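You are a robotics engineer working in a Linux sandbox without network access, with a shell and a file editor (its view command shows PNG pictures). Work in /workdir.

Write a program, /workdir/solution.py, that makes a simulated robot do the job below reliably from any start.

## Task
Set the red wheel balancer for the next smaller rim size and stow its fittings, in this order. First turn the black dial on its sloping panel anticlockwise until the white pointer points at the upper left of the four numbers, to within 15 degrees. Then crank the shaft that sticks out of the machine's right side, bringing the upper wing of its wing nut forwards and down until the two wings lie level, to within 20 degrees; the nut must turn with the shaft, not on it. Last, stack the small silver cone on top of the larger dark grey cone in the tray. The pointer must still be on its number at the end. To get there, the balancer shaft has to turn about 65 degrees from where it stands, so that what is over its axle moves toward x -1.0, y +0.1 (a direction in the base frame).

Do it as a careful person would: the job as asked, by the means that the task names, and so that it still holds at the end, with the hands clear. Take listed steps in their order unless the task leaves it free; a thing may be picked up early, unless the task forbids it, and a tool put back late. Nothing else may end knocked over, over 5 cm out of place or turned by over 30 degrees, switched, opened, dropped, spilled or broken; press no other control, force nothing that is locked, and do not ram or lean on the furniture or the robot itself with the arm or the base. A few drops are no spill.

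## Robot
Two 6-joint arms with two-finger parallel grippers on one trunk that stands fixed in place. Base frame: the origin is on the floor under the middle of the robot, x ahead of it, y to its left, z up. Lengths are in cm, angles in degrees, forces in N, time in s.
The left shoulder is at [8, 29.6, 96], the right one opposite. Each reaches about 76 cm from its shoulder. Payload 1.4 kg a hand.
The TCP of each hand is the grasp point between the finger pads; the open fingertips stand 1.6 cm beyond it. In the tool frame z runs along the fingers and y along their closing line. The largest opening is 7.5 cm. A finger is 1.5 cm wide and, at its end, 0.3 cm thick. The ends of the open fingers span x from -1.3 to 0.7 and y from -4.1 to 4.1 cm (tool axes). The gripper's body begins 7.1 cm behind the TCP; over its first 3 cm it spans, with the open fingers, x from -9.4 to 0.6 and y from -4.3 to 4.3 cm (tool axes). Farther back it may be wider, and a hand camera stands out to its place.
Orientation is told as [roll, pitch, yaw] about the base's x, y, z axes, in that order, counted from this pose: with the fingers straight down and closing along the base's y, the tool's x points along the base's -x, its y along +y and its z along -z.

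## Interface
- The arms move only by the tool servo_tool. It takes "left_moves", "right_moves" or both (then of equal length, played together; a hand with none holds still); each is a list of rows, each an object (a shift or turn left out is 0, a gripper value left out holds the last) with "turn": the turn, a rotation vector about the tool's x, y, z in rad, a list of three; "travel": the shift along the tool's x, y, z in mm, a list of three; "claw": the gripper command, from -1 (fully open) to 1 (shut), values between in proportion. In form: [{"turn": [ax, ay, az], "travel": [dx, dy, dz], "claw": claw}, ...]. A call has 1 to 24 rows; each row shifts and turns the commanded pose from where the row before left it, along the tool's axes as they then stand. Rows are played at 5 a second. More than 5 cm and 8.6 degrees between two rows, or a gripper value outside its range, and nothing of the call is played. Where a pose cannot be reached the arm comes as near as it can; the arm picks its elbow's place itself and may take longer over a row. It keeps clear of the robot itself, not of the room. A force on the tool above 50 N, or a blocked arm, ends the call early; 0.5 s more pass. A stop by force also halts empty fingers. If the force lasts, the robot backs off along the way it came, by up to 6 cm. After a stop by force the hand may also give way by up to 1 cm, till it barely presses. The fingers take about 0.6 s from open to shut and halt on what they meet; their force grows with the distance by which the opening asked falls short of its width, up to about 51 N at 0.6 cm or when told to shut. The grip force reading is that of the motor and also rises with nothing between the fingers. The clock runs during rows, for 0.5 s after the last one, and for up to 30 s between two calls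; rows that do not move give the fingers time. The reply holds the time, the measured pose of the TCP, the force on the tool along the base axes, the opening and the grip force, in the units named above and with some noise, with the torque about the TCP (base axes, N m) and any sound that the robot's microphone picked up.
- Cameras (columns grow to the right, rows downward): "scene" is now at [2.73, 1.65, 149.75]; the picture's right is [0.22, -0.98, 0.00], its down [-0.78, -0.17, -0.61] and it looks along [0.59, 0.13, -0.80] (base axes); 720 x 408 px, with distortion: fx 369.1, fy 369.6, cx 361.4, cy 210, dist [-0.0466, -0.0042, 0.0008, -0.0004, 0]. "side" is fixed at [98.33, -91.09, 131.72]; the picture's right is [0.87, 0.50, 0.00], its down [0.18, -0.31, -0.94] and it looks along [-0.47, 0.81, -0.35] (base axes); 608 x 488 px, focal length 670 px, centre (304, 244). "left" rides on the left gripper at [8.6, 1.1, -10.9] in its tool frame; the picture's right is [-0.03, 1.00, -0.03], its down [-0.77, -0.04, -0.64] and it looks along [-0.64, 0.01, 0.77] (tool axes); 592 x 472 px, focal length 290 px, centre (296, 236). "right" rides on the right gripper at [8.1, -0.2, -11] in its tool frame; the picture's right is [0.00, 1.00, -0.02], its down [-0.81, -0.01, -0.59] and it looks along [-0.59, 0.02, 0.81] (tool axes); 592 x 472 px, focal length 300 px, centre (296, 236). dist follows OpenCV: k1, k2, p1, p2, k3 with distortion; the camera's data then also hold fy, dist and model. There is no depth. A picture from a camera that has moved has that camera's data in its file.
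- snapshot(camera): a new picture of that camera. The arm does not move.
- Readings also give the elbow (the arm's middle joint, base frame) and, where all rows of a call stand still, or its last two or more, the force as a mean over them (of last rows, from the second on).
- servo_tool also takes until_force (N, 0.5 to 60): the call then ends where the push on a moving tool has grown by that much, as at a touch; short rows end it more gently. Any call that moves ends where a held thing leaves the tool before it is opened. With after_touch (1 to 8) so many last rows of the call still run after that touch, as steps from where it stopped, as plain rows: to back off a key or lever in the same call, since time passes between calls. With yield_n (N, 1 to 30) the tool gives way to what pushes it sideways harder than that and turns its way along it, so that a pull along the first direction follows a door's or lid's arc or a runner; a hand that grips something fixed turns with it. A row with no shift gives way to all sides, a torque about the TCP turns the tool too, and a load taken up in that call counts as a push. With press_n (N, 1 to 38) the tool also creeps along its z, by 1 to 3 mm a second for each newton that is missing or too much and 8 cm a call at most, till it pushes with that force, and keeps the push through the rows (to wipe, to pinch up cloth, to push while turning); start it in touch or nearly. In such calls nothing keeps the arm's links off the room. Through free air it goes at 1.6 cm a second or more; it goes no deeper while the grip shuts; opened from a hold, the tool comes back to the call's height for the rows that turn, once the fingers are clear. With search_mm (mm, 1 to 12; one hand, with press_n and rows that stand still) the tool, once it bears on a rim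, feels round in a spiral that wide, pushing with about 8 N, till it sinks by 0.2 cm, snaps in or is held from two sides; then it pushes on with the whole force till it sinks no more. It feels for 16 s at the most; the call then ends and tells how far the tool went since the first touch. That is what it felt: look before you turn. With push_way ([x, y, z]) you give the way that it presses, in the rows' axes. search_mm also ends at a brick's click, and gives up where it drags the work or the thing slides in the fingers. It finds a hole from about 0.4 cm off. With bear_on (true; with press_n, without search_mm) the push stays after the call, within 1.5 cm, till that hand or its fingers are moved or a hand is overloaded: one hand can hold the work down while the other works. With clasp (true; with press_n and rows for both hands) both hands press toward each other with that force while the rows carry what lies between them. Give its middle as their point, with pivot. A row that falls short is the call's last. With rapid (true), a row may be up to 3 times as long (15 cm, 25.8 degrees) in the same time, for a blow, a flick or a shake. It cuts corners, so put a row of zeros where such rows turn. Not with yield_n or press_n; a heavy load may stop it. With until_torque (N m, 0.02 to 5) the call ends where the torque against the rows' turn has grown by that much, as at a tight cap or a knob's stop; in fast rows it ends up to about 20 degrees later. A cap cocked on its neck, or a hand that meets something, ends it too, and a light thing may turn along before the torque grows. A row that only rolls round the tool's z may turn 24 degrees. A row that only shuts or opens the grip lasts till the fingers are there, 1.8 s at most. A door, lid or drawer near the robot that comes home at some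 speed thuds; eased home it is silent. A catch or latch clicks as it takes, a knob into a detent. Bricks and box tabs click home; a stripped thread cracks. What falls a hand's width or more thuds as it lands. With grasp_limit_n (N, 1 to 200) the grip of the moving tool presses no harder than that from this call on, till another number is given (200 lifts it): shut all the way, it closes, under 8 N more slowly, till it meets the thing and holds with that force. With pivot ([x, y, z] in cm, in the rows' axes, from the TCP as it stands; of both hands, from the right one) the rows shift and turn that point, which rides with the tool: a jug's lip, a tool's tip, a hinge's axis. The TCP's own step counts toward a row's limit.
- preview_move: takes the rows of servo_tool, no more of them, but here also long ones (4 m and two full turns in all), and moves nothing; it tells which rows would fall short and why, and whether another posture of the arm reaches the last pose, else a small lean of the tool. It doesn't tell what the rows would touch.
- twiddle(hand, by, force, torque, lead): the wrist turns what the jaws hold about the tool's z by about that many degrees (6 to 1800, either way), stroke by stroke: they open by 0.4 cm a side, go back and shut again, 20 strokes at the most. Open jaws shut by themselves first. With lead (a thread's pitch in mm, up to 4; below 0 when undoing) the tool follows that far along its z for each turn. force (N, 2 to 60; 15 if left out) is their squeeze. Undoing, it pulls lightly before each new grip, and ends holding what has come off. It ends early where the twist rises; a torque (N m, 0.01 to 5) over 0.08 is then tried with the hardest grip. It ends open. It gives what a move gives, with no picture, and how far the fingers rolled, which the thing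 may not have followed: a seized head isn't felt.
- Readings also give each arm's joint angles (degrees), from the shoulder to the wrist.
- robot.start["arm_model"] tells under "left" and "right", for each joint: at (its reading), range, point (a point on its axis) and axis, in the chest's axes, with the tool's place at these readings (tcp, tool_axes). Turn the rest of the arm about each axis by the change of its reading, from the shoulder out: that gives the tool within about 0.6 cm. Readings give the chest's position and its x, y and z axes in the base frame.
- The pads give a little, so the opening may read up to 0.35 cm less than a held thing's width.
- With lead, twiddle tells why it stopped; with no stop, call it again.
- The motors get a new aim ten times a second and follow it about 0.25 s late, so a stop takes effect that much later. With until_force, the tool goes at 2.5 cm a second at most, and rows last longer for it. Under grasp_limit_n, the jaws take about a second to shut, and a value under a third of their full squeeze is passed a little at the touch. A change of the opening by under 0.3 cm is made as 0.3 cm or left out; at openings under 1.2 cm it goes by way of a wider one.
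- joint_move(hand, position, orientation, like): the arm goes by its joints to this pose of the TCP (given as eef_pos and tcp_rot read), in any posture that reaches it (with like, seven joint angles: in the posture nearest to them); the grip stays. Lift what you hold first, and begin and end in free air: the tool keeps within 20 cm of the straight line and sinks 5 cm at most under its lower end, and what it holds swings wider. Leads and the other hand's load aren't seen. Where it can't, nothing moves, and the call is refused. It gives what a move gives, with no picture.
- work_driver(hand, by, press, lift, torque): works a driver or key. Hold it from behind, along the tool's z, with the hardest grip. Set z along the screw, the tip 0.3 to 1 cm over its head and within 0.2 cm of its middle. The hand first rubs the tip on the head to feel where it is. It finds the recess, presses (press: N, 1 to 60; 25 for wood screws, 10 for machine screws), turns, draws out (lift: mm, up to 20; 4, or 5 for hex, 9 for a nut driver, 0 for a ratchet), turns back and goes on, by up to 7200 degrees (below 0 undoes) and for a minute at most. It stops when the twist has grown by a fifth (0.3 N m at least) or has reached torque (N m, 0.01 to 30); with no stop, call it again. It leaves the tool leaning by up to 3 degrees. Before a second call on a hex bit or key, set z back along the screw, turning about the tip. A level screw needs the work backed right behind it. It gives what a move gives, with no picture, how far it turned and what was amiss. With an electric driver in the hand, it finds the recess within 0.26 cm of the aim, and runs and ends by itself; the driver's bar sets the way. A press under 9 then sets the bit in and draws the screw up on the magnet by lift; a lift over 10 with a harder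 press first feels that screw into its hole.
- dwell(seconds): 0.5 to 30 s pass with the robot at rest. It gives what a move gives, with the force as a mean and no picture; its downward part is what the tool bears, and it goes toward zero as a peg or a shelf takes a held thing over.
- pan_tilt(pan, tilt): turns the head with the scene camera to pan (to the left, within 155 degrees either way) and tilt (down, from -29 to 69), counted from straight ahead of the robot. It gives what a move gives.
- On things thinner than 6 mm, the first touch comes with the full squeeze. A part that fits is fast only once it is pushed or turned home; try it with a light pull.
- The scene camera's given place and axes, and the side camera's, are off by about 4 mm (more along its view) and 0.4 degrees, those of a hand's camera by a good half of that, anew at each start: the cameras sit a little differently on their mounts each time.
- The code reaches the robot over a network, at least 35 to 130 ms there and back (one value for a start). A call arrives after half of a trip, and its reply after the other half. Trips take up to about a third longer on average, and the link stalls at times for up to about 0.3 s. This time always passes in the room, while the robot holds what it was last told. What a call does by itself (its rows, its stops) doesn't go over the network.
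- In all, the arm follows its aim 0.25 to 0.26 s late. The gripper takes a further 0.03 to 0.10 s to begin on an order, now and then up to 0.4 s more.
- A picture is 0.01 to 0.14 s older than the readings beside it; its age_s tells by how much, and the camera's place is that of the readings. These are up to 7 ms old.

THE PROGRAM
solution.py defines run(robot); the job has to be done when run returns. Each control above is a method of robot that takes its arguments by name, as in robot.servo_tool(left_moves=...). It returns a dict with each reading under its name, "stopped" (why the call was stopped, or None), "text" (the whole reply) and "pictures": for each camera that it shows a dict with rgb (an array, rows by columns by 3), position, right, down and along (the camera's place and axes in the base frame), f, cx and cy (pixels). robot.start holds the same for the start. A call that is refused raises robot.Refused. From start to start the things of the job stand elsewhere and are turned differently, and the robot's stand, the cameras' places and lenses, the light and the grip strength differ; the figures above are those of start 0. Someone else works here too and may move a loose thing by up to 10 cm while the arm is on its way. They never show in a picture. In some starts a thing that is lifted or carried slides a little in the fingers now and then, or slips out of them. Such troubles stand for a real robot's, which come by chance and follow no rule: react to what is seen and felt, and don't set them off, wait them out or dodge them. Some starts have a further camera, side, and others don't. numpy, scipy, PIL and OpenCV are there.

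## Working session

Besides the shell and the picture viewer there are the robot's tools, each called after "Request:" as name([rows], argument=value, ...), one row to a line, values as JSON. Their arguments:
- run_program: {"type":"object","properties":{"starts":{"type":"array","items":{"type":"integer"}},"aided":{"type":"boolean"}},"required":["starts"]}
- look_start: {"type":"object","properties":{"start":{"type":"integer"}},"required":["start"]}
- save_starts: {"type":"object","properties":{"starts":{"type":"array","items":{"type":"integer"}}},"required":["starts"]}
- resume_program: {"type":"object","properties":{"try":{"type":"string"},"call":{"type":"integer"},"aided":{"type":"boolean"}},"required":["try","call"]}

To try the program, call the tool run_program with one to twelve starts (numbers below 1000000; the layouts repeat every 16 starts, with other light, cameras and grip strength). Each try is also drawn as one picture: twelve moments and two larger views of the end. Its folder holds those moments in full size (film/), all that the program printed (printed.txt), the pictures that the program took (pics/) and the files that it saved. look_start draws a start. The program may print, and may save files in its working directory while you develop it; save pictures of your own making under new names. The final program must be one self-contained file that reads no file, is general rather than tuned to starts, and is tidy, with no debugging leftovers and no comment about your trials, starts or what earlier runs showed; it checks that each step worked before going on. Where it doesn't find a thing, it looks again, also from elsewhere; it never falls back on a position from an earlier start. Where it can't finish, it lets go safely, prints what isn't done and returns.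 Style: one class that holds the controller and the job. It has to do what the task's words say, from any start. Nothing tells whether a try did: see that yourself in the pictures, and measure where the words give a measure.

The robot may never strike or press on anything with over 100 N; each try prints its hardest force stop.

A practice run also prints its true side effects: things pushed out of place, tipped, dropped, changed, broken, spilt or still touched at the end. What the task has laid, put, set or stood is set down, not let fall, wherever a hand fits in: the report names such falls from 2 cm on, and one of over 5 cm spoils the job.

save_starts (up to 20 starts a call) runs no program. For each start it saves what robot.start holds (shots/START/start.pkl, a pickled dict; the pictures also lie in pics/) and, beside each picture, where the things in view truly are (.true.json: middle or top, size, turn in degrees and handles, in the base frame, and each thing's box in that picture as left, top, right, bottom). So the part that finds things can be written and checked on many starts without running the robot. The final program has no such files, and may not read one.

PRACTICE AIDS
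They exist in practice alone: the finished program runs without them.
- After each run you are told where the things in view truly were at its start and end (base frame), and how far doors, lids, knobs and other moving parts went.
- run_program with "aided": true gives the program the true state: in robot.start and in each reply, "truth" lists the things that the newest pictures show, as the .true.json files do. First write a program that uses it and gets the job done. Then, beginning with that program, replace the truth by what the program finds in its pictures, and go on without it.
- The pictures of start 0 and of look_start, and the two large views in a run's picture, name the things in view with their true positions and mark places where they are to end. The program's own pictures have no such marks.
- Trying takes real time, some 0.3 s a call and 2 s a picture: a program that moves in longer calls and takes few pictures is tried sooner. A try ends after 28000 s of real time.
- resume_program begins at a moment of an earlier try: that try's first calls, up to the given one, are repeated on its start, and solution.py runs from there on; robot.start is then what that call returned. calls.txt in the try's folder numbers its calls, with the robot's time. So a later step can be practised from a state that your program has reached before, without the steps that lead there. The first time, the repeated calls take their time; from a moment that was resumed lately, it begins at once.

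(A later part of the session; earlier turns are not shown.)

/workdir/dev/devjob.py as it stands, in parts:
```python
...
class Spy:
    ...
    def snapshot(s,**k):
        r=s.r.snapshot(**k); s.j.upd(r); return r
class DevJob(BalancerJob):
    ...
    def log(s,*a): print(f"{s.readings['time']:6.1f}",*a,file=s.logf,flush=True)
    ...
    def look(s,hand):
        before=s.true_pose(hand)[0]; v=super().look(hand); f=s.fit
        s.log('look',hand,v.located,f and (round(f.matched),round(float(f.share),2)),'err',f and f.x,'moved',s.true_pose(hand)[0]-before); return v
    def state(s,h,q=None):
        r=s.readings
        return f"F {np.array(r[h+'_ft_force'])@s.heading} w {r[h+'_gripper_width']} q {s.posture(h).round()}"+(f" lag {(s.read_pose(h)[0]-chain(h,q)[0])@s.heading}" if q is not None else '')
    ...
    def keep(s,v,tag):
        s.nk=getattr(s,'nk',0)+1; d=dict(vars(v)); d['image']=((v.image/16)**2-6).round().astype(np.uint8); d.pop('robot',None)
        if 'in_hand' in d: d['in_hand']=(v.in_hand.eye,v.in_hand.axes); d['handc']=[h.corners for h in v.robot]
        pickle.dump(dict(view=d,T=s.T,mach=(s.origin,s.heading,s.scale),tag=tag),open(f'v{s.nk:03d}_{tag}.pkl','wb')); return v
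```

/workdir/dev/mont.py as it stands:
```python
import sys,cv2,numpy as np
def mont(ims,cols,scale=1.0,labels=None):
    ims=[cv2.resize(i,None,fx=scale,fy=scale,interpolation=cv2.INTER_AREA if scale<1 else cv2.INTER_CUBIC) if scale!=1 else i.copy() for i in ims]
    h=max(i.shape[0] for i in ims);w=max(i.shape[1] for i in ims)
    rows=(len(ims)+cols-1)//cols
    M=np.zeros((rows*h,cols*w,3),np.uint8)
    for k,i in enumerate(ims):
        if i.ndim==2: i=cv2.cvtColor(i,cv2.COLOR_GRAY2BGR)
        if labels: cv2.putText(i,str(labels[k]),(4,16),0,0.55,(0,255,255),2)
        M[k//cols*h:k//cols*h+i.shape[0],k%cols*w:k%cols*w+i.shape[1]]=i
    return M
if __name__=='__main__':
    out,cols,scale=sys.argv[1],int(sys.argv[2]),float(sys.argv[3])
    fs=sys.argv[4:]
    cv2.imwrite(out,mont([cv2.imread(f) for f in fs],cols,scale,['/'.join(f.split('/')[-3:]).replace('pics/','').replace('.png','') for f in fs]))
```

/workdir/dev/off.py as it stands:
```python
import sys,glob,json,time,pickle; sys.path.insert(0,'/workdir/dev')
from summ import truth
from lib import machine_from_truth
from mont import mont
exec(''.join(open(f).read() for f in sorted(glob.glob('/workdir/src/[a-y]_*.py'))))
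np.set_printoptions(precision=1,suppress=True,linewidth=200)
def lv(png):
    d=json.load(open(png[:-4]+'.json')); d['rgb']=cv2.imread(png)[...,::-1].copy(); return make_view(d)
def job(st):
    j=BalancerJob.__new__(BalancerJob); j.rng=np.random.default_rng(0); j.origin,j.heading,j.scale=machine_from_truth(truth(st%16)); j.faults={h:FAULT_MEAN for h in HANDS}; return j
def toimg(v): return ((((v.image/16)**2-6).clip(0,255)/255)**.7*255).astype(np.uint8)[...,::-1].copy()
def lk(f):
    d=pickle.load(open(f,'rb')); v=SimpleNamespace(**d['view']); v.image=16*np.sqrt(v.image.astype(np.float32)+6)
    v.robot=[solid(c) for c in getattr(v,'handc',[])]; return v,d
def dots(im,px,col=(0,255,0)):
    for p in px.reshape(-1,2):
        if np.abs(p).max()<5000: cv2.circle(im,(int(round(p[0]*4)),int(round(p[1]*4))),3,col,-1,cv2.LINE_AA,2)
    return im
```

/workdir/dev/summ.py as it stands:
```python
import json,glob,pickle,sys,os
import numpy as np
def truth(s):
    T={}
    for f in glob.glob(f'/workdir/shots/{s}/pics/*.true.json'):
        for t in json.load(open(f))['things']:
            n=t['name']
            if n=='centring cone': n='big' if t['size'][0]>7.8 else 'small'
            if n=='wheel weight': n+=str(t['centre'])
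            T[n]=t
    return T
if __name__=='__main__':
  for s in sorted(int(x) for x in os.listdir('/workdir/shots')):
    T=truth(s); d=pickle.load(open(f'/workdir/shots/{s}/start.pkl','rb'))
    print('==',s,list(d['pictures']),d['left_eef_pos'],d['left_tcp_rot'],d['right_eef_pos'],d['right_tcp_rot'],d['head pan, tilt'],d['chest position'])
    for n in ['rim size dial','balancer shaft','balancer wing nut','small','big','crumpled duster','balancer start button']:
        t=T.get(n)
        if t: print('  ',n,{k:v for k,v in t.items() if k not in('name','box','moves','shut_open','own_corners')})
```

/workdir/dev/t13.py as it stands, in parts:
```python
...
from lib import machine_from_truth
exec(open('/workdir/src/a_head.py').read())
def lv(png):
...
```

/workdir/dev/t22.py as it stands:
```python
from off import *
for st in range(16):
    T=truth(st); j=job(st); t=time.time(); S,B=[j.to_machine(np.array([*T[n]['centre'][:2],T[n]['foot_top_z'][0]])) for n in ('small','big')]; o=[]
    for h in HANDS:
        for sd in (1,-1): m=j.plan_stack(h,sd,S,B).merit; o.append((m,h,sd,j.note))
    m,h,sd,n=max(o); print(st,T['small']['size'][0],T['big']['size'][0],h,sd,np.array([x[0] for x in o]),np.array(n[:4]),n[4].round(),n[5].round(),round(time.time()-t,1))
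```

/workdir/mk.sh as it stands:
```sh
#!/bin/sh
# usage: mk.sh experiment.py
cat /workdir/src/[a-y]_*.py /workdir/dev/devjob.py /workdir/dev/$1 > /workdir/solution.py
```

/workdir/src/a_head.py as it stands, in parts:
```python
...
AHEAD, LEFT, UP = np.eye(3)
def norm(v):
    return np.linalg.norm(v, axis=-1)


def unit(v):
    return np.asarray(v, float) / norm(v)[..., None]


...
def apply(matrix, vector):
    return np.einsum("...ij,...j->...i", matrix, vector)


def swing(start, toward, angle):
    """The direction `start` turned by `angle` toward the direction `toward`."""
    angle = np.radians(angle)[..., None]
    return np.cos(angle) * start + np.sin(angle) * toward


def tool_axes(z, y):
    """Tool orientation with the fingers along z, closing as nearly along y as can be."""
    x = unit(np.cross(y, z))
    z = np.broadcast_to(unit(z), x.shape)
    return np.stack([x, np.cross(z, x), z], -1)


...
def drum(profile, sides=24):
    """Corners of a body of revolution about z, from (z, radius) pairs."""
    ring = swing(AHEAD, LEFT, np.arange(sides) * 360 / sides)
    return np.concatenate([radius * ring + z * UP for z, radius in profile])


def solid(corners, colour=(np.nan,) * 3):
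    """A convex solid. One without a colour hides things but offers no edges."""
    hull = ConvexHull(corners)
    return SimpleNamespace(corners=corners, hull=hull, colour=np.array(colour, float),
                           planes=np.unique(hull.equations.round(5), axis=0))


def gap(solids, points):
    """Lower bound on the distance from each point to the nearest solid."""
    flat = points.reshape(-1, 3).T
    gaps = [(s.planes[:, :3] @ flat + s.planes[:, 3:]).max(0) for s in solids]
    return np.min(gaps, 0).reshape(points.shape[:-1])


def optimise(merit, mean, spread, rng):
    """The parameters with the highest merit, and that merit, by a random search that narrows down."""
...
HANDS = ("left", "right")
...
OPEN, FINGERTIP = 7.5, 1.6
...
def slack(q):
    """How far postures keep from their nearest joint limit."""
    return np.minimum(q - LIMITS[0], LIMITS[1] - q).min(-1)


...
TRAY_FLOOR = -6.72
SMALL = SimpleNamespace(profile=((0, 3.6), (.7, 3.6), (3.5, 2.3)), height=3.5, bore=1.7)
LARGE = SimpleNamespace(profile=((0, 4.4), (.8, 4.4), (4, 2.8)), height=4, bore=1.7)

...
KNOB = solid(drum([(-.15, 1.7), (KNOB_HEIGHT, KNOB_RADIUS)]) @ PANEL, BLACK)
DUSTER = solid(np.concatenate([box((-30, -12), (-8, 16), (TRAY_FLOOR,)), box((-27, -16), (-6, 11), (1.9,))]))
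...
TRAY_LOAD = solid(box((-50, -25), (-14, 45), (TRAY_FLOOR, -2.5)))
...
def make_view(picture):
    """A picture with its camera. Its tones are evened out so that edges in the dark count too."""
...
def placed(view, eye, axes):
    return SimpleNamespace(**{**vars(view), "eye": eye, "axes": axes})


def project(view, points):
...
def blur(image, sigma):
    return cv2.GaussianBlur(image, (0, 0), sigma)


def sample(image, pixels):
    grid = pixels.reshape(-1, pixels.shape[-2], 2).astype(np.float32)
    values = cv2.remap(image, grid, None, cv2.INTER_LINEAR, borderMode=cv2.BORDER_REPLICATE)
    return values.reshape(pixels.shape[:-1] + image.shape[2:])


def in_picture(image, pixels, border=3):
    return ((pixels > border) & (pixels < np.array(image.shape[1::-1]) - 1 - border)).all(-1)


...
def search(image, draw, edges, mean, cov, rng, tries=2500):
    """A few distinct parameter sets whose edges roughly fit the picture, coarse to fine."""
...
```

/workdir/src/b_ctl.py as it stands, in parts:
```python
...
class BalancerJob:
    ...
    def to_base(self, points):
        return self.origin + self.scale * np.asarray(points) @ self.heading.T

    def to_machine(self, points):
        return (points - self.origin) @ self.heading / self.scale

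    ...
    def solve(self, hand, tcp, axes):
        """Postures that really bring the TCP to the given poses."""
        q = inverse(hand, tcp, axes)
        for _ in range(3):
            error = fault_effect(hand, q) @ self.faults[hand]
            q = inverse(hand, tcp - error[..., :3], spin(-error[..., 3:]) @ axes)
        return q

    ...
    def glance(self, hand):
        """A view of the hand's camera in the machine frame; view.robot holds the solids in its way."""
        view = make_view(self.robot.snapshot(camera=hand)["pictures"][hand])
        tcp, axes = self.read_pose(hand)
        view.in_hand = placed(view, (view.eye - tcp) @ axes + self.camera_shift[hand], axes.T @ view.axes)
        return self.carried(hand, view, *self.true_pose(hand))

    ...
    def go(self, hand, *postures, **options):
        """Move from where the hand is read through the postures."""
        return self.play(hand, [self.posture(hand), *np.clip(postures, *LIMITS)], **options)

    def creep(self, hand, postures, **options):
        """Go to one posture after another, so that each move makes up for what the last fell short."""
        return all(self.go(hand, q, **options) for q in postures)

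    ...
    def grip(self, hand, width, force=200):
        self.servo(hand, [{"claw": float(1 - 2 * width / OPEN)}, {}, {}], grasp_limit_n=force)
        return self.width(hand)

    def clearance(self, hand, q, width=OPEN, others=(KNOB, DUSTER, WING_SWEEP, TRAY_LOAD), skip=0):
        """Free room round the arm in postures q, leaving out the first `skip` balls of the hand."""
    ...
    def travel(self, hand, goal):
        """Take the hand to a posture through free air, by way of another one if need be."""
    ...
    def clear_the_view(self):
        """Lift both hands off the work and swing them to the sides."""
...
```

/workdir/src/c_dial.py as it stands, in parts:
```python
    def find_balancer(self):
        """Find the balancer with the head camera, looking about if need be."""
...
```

View /workdir/view/m1.png

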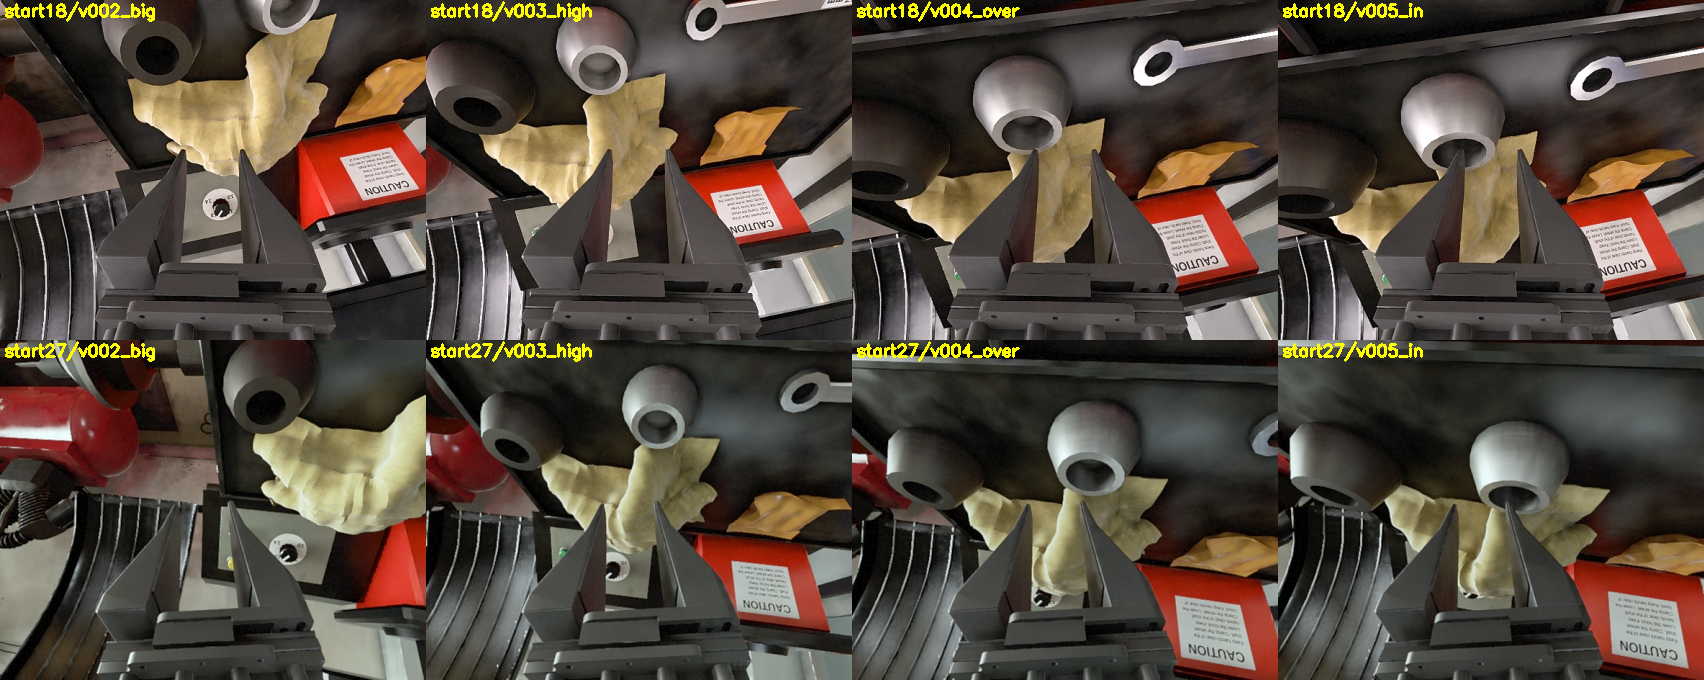

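```bash
cd /workdir && grep -h look runs/018_*/log.txt | awk '{print $4,$5,$6}' | paste - - - - - - - && cat >> src/a_head.py <<'E'


def cone_edges(cone, eye, x):
    """Ends of short pieces of the outline, top rim and bore of cones x = (foot, size)."""
    feet, sizes = x[:, None, :3], x[:, None, 3:]
    heights, radii = np.transpose(cone.profile)
    sight = (eye - feet) / sizes
    toward, far = unit(sight * [1, 1, 0]), norm(sight[..., :2])
    slope = (radii[1] - radii[2]) / (heights[2] - heights[1])
    # How far round, from the side that faces the eye, the foot and the flank can be seen.
    foot, flank = (np.degrees(np.arccos(np.clip((radii[1] - s * (sight[..., 2] - heights[1])) / far, -1, 1))) for s in (0, slope))
    stretches = ((0, foot, 0, 0, 8), (foot, foot, 0, 1, 2), (foot, flank, 1, 1, 3), (flank, flank, 1, 2, 4),
                 (0, 180, 2, 2, 10), (0, 180, 3, 3, 9))
    pieces = []
    for first, last, low, high, count in stretches:
        at = ((np.arange(count)[:, None] + [.45, .55]) / count).ravel()
        height, radius = (np.interp(low + at * (high - low), range(4), values)[:, None] for values in (heights, radii))
        pieces += [radius * swing(toward, side * np.cross(UP, toward), first + at * (last - first)) + height * UP for side in (-1, 1)]
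    return feet + sizes * np.concatenate(pieces, 1)


def cone_merit(view, cone, width):
    """A function that tells how well cones (foot, size) fit the picture's edges, `width` pixels wide; 1 at best."""
    soft = blur(view.image, .7 * width)
    hidden = np.ones(soft.shape[:2], np.float32)
    hidden[4:-4, 4:-4] = 0
    for part in view.robot[1:]:
        cv2.fillConvexPoly(hidden, cv2.convexHull(project(view, part.corners).clip(-3000, 3000).astype(np.int32)), 1)

    def merit(x):
        ends = project(view, cone_edges(cone, view.eye, x))
        pixels, along = (ends[:, 1::2] + ends[:, ::2]) / 2, width * unit(ends[:, 1::2] - ends[:, ::2] + 1e-9)
        across, lengthwise = (np.abs((sample(soft, pixels + step) - sample(soft, pixels - step)).mean(-1))
                              for step in (along[..., ::-1] * [1, -1], along))
        edge = (across - 2 * lengthwise).clip(0) / (across + 3) + .04 * np.log1p(across / 3)
        return np.where(sample(hidden, pixels) > 0, .25, edge).mean(1)
    return merit


def find_cone(view, cone, near, reach, rng, size=1., rise=0.):
    """The cone within `reach` of a place: its foot, size and merit. With rise, its height is sought, not its size."""
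    pixel = norm(near - view.eye) / view.focal[0]
    steps = np.arange(-reach, reach + .01, max(.22, 1.2 * pixel))
    levels = np.arange(-rise, rise + .01, .3)
    grid = np.array(np.meshgrid(steps, steps, levels, size)).reshape(4, -1).T + [*near, 0]
    grid = grid[(gap([TRAY_LOAD], grid[:, :3] * [1, 1, 0] + (TRAY_FLOOR + 1) * UP) < 12)]
    merit = cone_merit(view, cone, max(1.3, .18 / pixel))
    x = grid[np.concatenate([merit(part) for part in np.array_split(grid, 1 + len(grid) // 2000)]).argmax()]
    merit = cone_merit(view, cone, max(1.1, .08 / pixel))
    for spread in (.2, .1, .05):
        tries = x + rng.normal(0, spread, (300, 4)) * [1, 1, rise > 0, .15 * (rise == 0)]
        merits = merit(tries)
        x = tries[merits.argmax()]
    return SimpleNamespace(foot=x[:3], size=x[3], merit=merits.max())
E
python - <<'E'
s=open('/workdir/src/a_head.py').read()
s=s.replace("((0, 3.6), (.7, 3.6), (3.5, 2.3)), height=3.5, bore=1.7","((0, 3.6), (1.2, 3.6), (3.5, 2.3), (3.5, 1.7)), height=3.5")
s=s.replace("((0, 4.4), (.8, 4.4), (4, 2.8)), height=4, bore=1.7","((0, 4.4), (1.3, 4.4), (4, 2.8), (4, 1.7)), height=4")
open('/workdir/src/a_head.py','w').write(s)
E
cat >> dev/off.py <<'E'
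import re
def cone_truth(f,d):
    j=job(int(re.search(r'start(\d+)',f)[1])); T=d['T']
    return {n:(j.to_machine(np.array([*T[n]['centre'][:2],T[n]['centre'][2]-T[n]['size'][2]/2])),T[n]['size'][0]/j.scale/2/c.profile[0][1],T[n]['tilt']) for n,c in (('small',SMALL),('big',LARGE))}
E
cat > dev/t23.py <<'E'
from off import *
from scipy.optimize import minimize
rng=np.random.default_rng(0)
for n,c,tags in (('small',SMALL,('high','over')),('big',LARGE,('big','high'))):
    R=[]
    for f in sorted(glob.glob('/workdir/runs/018_*/v*.pkl')):
        if not any(t in f for t in tags): continue
        v,d=lk(f); p,s,_=cone_truth(f,d)[n]; t=time.time(); r=find_cone(v,c,p*[1,1,0]+TRAY_FLOOR*UP+[1,1,0],4,rng)
        def obj(y):
            cc=SimpleNamespace(profile=(c.profile[0],(y[4],c.profile[0][1]),(c.height,y[5]),(c.height,y[6])))
            return -cone_merit(v,cc,1.8)(np.array([[y[0],y[1],TRAY_FLOOR,y[3]]]))[0]
        y0=np.array([*r.foot,r.size,c.profile[1][0],c.profile[2][1],c.profile[3][1]])
        o=minimize(obj,y0,method='Nelder-Mead',options=dict(initial_simplex=np.vstack([y0,y0+np.diag([.1,.1,.1,.02,.3,.1,.1])]),maxfev=300))
        print(n,f[-24:],r.foot-p,round(r.size/s,3),round(r.merit,2),o.x[4:].round(2).tolist(),round(-o.fun,2)); R.append(o.x[4:])
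    print(np.median(R,0).round(2).tolist())
E
python dev/t23.py
```

```text
True (172, 0.77)	True (142, 0.78)	False (51, 0.67)	True (64, 0.69)	False (48, 0.67)	True (98, 0.81)	True (166, 0.77)
True (229, 0.75)	True (124, 0.78)	True (72, 0.78)	True (72, 0.82)	True (107, 0.82)	True (105, 0.74)	True (172, 0.7)
True (275, 0.85)	True (150, 0.82)	True (77, 0.71)	True (75, 0.74)	True (111, 0.67)	True (122, 0.61)	True (214, 0.77)
True (111, 0.67)	True (143, 0.76)	True (69, 0.69)	False (53, 0.59)	False (47, 0.61)	True (70, 0.67)	True (126, 0.66)
True (205, 0.76)	True (125, 0.74)	False (60, 0.95)	True (61, 0.87)	False (43, 0.95)	True (160, 0.86)	True (152, 0.76)
small 18_start16/v003_high.pkl [0.3 0.3 0. ] 1.01 0.68 [0.99, 2.4, 1.87] 0.78
small 18_start16/v004_over.pkl [0.2 0.2 0. ] 1.005 0.7 [0.86, 2.3, 1.78] 0.75
small 18_start18/v003_high.pkl [ 0.5 -0.1 -0. ] 1.007 0.79 [1.19, 2.41, 1.85] 0.88
small 18_start18/v004_over.pkl [ 0.5  0.1 -0. ] 0.99 0.65 [0.77, 2.4, 1.8] 0.75
small 18_start25/v003_high.pkl [0.1 0.4 0. ] 0.983 0.74 [1.08, 2.33, 1.83] 0.82
small 18_start25/v004_over.pkl [0.1 0.3 0. ] 0.983 0.63 [0.9, 2.29, 1.83] 0.7
small 18_start27/v003_high.pkl [0.2 0.1 0. ] 1.0 0.76 [1.07, 2.32, 1.81] 0.84
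small 18_start27/v004_over.pkl [0.2 0.1 0. ] 0.992 0.75 [1.03, 2.34, 1.79] 0.84
small 18_start30/v003_high.pkl [ 0.2 -0.4  0. ] 1.028 0.54 [0.64, 2.28, 1.78] 0.63
small 18_start30/v004_over.pkl [0.4 0.1 0. ] 1.016 0.75 [0.96, 2.33, 1.78] 0.82
[0.97, 2.33, 1.8]
big 018_start16/v002_big.pkl [-0.1  0.2  0.1] 1.028 0.57 [1.31, 2.79, 1.75] 0.62
big 18_start16/v003_high.pkl [0.2 0.4 0.1] 1.005 0.62 [1.2, 2.91, 1.83] 0.75
big 018_start18/v002_big.pkl [ 0.2  0.1 -0. ] 1.04 0.63 [0.52, 2.78, 1.74] 0.71
big 18_start18/v003_high.pkl [ 0.6 -0.2 -0. ] 1.056 0.54 [1.59, 2.75, 1.77] 0.65
big 018_start25/v002_big.pkl [0.1 0.2 0. ] 1.045 0.53 [1.48, 2.78, 1.68] 0.59
big 18_start25/v003_high.pkl [-0.1  0.6  0. ] 1.026 0.52 [1.26, 2.78, 1.73] 0.57
big 018_start27/v002_big.pkl [ 0.3  0.3 -0. ] 1.065 0.64 [1.46, 2.79, 1.7] 0.73
big 18_start27/v003_high.pkl [ 0.   0.1 -0. ] 1.006 0.59 [0.86, 2.99, 1.77] 0.67
big 018_start30/v002_big.pkl [ 0.   0.  -0.1] 1.044 0.57 [1.31, 2.8, 1.7] 0.61
big 18_start30/v003_high.pkl [ 4.7  1.5 -0.1] 1.005 0.25 [1.39, 2.83, 1.73] 0.25
[1.31, 2.79, 1.73]
```

```bash
cd /workdir && sed -i 's/((0, 3.6), (1.2, 3.6), (3.5, 2.3), (3.5, 1.7))/((0, 3.6), (1, 3.6), (3.5, 2.35), (3.5, 1.82))/; s/((0, 4.4), (1.3, 4.4), (4, 2.8), (4, 1.7))/((0, 4.4), (1.2, 4.4), (4, 2.93), (4, 1.8))/' src/a_head.py && cat > dev/t24.py <<'E'
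from off import *
from multiprocessing import Pool
def one(dr):
    rng=np.random.default_rng(0)
    st=int(dr.split('start')[1]); fs=sorted(glob.glob(dr+'/pics/*scene.png'))
    if len(fs)<2: return None
    j=job(st); T=truth(st%16); fs=[f for f in fs if '/000_' not in f]; v=lv(fs[min(1,len(fs)-1)]); v=placed(v,j.to_machine(v.eye),j.heading.T@v.axes); v.robot=[]
    o=f'{dr[-11:]}'
    for n,c in (('small',SMALL),('big',LARGE)):
        p=j.to_machine(np.array([*T[n]['centre'][:2],T[n]['foot_top_z'][0]])); t=time.time()
        r=find_cone(v,c,np.array([-32,5,TRAY_FLOOR]),20,rng); t=time.time()-t; r2=find_cone(v,c,p,1.5,rng); r3=find_cone(v,c,np.array([-32,27,TRAY_FLOOR]),14,rng)
        o+=f' | {(r.foot-p)[:2]} {r.merit:.2f} true {r2.merit:.2f} false {r3.merit:.2f} {t:.1f}'
    return o
with Pool(8) as P:
    for o in P.map(one,sorted(glob.glob('/workdir/runs/01[3-8]_*'))):
        if o: print(o)
E
nproc; python dev/t24.py
```

```text
2
013_start14 | [-0.7  0. ] 0.62 true 0.62 false 0.47 1.8 | [-0.6 -0.2] 0.52 true 0.52 false 0.33 1.3
/013_start2 | [-0.   0.2] 0.80 true 0.80 false 0.35 1.4 | [0. 0.] 0.67 true 0.67 false 0.31 1.9
/013_start3 | [-0.4 -0.4] 0.69 true 0.69 false 0.35 1.5 | [-0.4 -0.2] 0.57 true 0.57 false 0.33 1.4
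/013_start4 | [0.  0.3] 0.70 true 0.70 false 0.44 2.6 | [0.3 0.1] 0.55 true 0.55 false 0.33 1.7
/013_start7 | [ 0.  -0.1] 0.72 true 0.72 false 0.38 1.7 | [0.1 0.2] 0.54 true 0.53 false 0.32 1.3
/013_start8 | [-0.6  0.5] 0.62 true 0.61 false 0.36 1.4 | [-0.3  0.5] 0.52 true 0.52 false 0.32 1.6
/014_start0 | [0.8 0.2] 0.74 true 0.74 false 0.42 2.4 | [0.7 0.2] 0.63 true 0.63 false 0.35 1.6
/014_start1 | [0.2 0.3] 0.71 true 0.71 false 0.40 1.4 | [0.2 0.1] 0.46 true 0.46 false 0.32 1.7
/014_start9 | [ 0.8 -0.1] 0.73 true 0.73 false 0.36 1.6 | [ 0.8 -0.1] 0.61 true 0.61 false 0.41 1.0
015_start11 | [ 0.1 -0.1] 0.58 true 0.58 false 0.46 1.6 | [0.2 0. ] 0.59 true 0.59 false 0.30 1.4
015_start14 | [-0.5  0. ] 0.64 true 0.64 false 0.47 1.7 | [-0.4  0.1] 0.56 true 0.56 false 0.29 1.4
/015_start3 | [-0.5 -0.4] 0.69 true 0.69 false 0.38 1.8 | [-0.4 -0.3] 0.55 true 0.55 false 0.33 1.6
/015_start8 | [-0.5  0.4] 0.63 true 0.63 false 0.37 1.7 | [-0.2  0.4] 0.49 true 0.49 false 0.34 1.4
/017_start0 | [0.8 0.2] 0.73 true 0.73 false 0.44 1.6 | [0.8 0.2] 0.64 true 0.64 false 0.36 2.3
017_start14 | [-0.6 -0. ] 0.65 true 0.65 false 0.48 1.0 | [-0.5 -0.2] 0.48 true 0.48 false 0.31 1.2
/017_start2 | [ 0. -0.] 0.70 true 0.70 false 0.35 1.5 | [ 0. -0.] 0.64 true 0.64 false 0.34 2.7
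/017_start7 | [ 0.  -0.2] 0.74 true 0.74 false 0.37 0.8 | [0.1 0.2] 0.53 true 0.53 false 0.36 0.7
018_start16 | [ 0.4 -1.1] 0.72 true 0.72 false 0.41 1.5 | [ 0.4 -1.2] 0.62 true 0.62 false 0.35 1.3
018_start18 | [-0.1  0.2] 0.71 true 0.71 false 0.50 2.0 | [-0.2  0.3] 0.70 true 0.70 false 0.35 0.5
018_start25 | [ 0.7 -1. ] 0.68 true 0.68 false 0.46 0.9 | [ 0.6 -0.9] 0.56 true 0.56 false 0.39 0.6
018_start27 | [-0.6 -0.3] 0.70 true 0.70 false 0.37 2.4 | [-0.6 -0.4] 0.69 true 0.69 false 0.36 0.5
018_start30 | [-0.8 -0. ] 0.78 true 0.78 false 0.43 1.9 | [-0.8 -0.1] 0.57 true 0.57 false 0.38 0.6
```

```bash
cd /workdir && cat > dev/t25.py <<'E'
from off import *
rng=np.random.default_rng(0); R={}
def fl(v,c,p,key):
    r=find_cone(v,c,p,1.5,rng); to=unit((v.eye-r.foot)*[1,1,0]); P=r.foot+(c.profile[1][1]+c.profile[2][1])/2*swing(to,np.cross(UP,to),np.linspace(-70,70,7))+.64*c.height*UP
    px=project(v,P)
    if in_picture(v.image,px).all() and r.merit>.45: col=sample(blur(v.image,1),px).mean(0); R.setdefault(key,[]).append((col.mean(),np.ptp(col)/col.max()*100))
    col=sample(blur(v.image,1),project(v,np.array([[-24,6,-1.],[-22,0,-2]]))).mean(0); R.setdefault('duster',[]).append((col.mean(),np.ptp(col)/col.max()*100))
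for dr in sorted(glob.glob('/workdir/runs/01[2-8]_*')):
    st=int(dr.split('start')[1]); fs=[f for f in sorted(glob.glob(dr+'/pics/*scene.png')) if '/000_' not in f]
    j=job(st); T=truth(st%16); v=lv(fs[min(1,len(fs)-1)]); v=placed(v,j.to_machine(v.eye),j.heading.T@v.axes); v.robot=[]
    for n,c in (('small',SMALL),('big',LARGE)): fl(v,c,j.to_machine(np.array([*T[n]['centre'][:2],T[n]['foot_top_z'][0]])),'head'+n)
for f in sorted(glob.glob('/workdir/runs/01[78]_*/v00[2-4]*.pkl')):
    v,d=lk(f)
    for n,c in (('small',SMALL),('big',LARGE)): fl(v,c,cone_truth(f,d)[n][0],'hand'+n)
for k,r in R.items(): print(k,len(r),np.percentile(r,[0,10,50,90,100],axis=0).T.round().tolist())
E
python dev/t25.py
```

```text
headsmall 28 [[114.0, 139.0, 146.0, 159.0, 169.0], [1.0, 1.0, 4.0, 8.0, 9.0]]
duster 110 [[64.0, 102.0, 165.0, 190.0, 212.0], [1.0, 19.0, 27.0, 31.0, 35.0]]
headbig 28 [[71.0, 77.0, 86.0, 93.0, 107.0], [4.0, 5.0, 9.0, 14.0, 18.0]]
handsmall 21 [[120.0, 126.0, 146.0, 164.0, 192.0], [1.0, 2.0, 4.0, 8.0, 12.0]]
handbig 12 [[71.0, 73.0, 101.0, 116.0, 124.0], [6.0, 9.0, 13.0, 16.0, 17.0]]
```

```bash
cd /workdir && python - <<'E'
s=open('src/a_head.py').read()
s=s.replace("height=3.5)","height=3.5, tones=(120, 240), tint=.13)").replace("height=4)","height=4, tones=(50, 120), tint=.19)")
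s=s.replace('''        return np.where(sample(hidden, pixels) > 0, .25, edge).mean(1)
''','''        # Its flank has to be grey, and as light or dark as it should be.
        toward = unit((view.eye - x[:, None, :3]) * [1, 1, 0])
        flank = project(view, x[:, None, :3] + cone.height * (.87 * swing(toward, np.cross(UP, toward), np.arange(-60, 61, 30)) + .64 * UP))
        colour = sample(soft, flank).mean(1)
        tone, tint = colour.mean(1), np.ptp(colour, axis=1) / colour.max(1)
        unlike = .005 * np.abs(tone - tone.clip(*cone.tones)) + 1.5 * (tint - cone.tint).clip(0)
        return np.where(sample(hidden, pixels) > 0, .25, edge).mean(1) - unlike * (sample(hidden, flank) == 0).mean(1)
''')
open('src/a_head.py','w').write(s)
E
cat > src/e_cone.py <<'E'

    # The cones. The small one's flank slopes too much to be held, so the
    # fingertips go down to the tray and take its low, straight foot.

    def cone_pose(self, plan, foot, rise=0):
        """TCP and tool axes that hold the small cone with its foot `rise` over the given place (machine frame)."""
        axes = self.heading @ plan.axes
        return self.to_base(foot) + rise * UP - apply(axes, plan.foot), axes

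    def cone_posture(self, plan, foot, rise=0):
        return self.solve(plan.hand, *self.cone_pose(plan, foot, rise))

    def plan_stack(self, hand, small, large, beyond=0):
        """The best tool axes for this hand to move the small cone, and where its foot then is in the hand."""
        def plan(x):
            closing = swing(AHEAD, LEFT, x[..., 0])
            ahead = np.cross(closing, UP)
            axes = tool_axes(swing(-UP, ahead, x[..., 1]), closing)
            lowest = .6 * np.abs(axes[..., 2:, 0]) * -UP
            return SimpleNamespace(hand=hand, axes=axes, foot=FINGERTIP * UP + apply(axes.swapaxes(-1, -2), beyond * ahead + lowest))

        def merit(x):
            q = np.array([self.cone_posture(plan(x), foot, rise) for foot, rise in ((small, 0), (small, 8), (large, 4), (large, 9))])
            others = [DUSTER, KNOB, solid(drum(LARGE.profile) + large)]
            room = self.clearance(hand, q, OPEN, others, skip=4).min(0)
            self.note = (room[0], slack(q).min(0)[0], *x[0], q[0, 0], q[3, 0])  # DEV
            return np.minimum(room, 1.5) + np.minimum(slack(q).min(0), 18) / 4 - ((x[..., 1] - 14) / 14) ** 2 - ((x[..., 0] - 90) / 50) ** 2

        x, value = optimise(merit, [90, 20], [40, 10], self.rng)
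        return SimpleNamespace(**vars(plan(x)), merit=value)
E
sed -i 's/        for sd in (1,-1): m=j.plan_stack(h,sd,S,B).merit/        for sd in (1,): m=j.plan_stack(h,S,B).merit/' dev/t22.py; python dev/t22.py
cat > dev/x3.py <<'E'
def run(robot):
    j=DevJob(robot); j.clear_the_view(); j.find_balancer(); rng=j.rng
    def tr(tag,q=None):
        T=j.truth(h); j.log(tag,T['small']['centre'],T['small']['tilt'],j.state(h,q))
    def head(tag):
        v=make_view(j.robot.snapshot(camera='scene')['pictures']['scene']); v.robot=[]; return j.keep(placed(v,j.to_machine(v.eye),j.heading.T@v.axes),tag)
    v=head('head'); S,B=[find_cone(v,c,np.array([-32,3,TRAY_FLOOR]),20,rng).foot for c in (SMALL,LARGE)]
    p=max((j.plan_stack(h,S,B) for h in HANDS),key=lambda p:p.merit); h=p.hand; Q=lambda f,z:j.cone_posture(p,f,z)
    j.grip(h,7.5); j.travel(h,Q(S,13)); j.keep(j.look(h),'high')
    for beyond in (0,1,1.7):
        p=j.plan_stack(h,S,B,beyond)
        j.creep(h,[Q(S,z) for z in (8,6,5)]); r=find_cone(j.keep(j.look(h),'over'),SMALL,S,4,rng); S=r.foot; j.log('===',beyond,S,r.size*7.2*j.scale,r.merit)
        j.creep(h,[Q(S,z) for z in (4,3.2,2.6)]); r=find_cone(j.keep(j.glance(h),'near'),SMALL,S,1,rng); S=r.foot; j.log(S,r.size*7.2*j.scale,r.merit)
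        for z in (2,1.4,.8,.3,-.2,-.4):
            j.go(h,Q(S,z),step=.5)
            if z<1: tr(z,Q(S,0))
            if j.readings[h+'_ft_force'][2]>12: break
        j.keep(j.glance(h),'in'); j.grip(h,0,40); tr('grip',Q(S,0))
        j.creep(h,[Q(S,z) for z in (1,2,2.5)],step=.5); j.keep(j.glance(h),'up'); tr('up',Q(S,0)); j.readings=robot.dwell(seconds=10); tr('up10',Q(S,0))
        j.creep(h,[Q(S,z) for z in (1.2,.6,.2)],step=.5); j.grip(h,7.5); tr('open',Q(S,0)); j.creep(h,[Q(S,z) for z in (1.5,3)],step=.5); tr('out',Q(S,0))
E
./mk.sh x3.py
```

```text
0 6.6 8.1 left 1 [5.9 0.2] [ 1.5 44.8 89.8 18. ] [ -4.  17. 125.  19.   0.  -1.] [-29.  15. 104.  43.   8. -24.] 1.2
1 6.7 8.2 left 1 [ 6.  -0.2] [ 1.5 39.8 89.7 17. ] [ -3.  19. 119.  24.   2.  -5.] [-21.  20.  95.  48.   7. -22.] 1.0
2 7.5 9.1 left 1 [ 5.9 -2. ] [ 2.1 18.1 90.3 17.9] [12. 21. 92. 48. -3. 10.] [-6. 26. 65. 70.  2. -7.] 1.1
3 7.3 8.9 left 1 [ 5.8 -3.2] [ 1.9 18.  97.4 20.6] [-15.  41.  68.  51.  -6.  17.] [-32.  33.  60.  65.  -0.   1.] 1.1
4 7.3 8.9 left 1 [ 5.5 -2.5] [ 2.1 18.  99.2 23.4] [-18.  44.  62.  49.  -6.  14.] [-35.  37.  54.  64.   1.  -2.] 1.2
5 7.5 9.1 left 1 [5.6 3.2] [ 1.7 18.  79.6 22. ] [-23.  25.  97.  35.   4.  -9.] [-34.  46.  42.  70.   7. -19.] 1.1
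6 7.1 8.6 left 1 [ 5.9 -1. ] [ 1.8 18.  86.6 18. ] [-6. 25. 91. 44. -1.  3.] [-22.  34.  57.  70.   4. -12.] 1.1
7 7.1 8.7 left 1 [ 5.6 -2.3] [  2.1  18.  101.9  22.6] [-7. 41. 66. 50. -8. 19.] [-26.  29.  65.  62.  -0.   1.] 1.1
8 7.3 9.0 left 1 [ 5.1 -2.5] [  2.   18.  105.4  26.2] [-14.  43.  62.  48.  -7.  14.] [-27.  32.  60.  61.  -1.   2.] 1.1
9 6.5 7.9 left 1 [5.3 1.4] [  1.5  18.1 110.2  24.5] [ -0.  63.  49.  45. -12.  28.] [-10.  40.  72.  44.  -9.  19.] 1.3
10 6.7 8.2 left 1 [5.9 0.1] [ 1.5 47.3 90.1 18.3] [  4.  27. 117.  17.   1.  -2.] [-14.  26.  95.  41.   6. -19.] 1.2
11 7.3 8.9 left 1 [ 5.5 -1.8] [ 1.6 18.  80.7 23.9] [-0. 20. 98. 37. -1.  3.] [-19.  41.  44.  70.   6. -14.] 1.3
12 7.1 8.7 left 1 [ 5.7 -1.2] [ 2.1 18.  81.3 21.5] [-12.  21. 100.  37.   1.  -2.] [-31.  41.  47.  70.   7. -19.] 1.2
13 6.7 8.2 left 1 [ 5.9 -0.7] [ 1.5 28.7 90.2 17.8] [-2. 34. 96. 31.  2. -6.] [-19.  42.  61.  59.   7. -23.] 1.1
14 7.6 9.3 right 1 [2.1 4.7] [  1.6  18.1 129.9  25.6] [ 31.  40.  68.  50. -16.  37.] [ 19.   7.  96.  53. -11.  25.] 1.1
15 6.6 8.1 left 1 [5.9 1.7] [ 1.5 43.2 90.1 18.3] [-13.  26. 113.  22.   2.  -7.] [-28.  24.  93.  45.   7. -21.] 1.2
```

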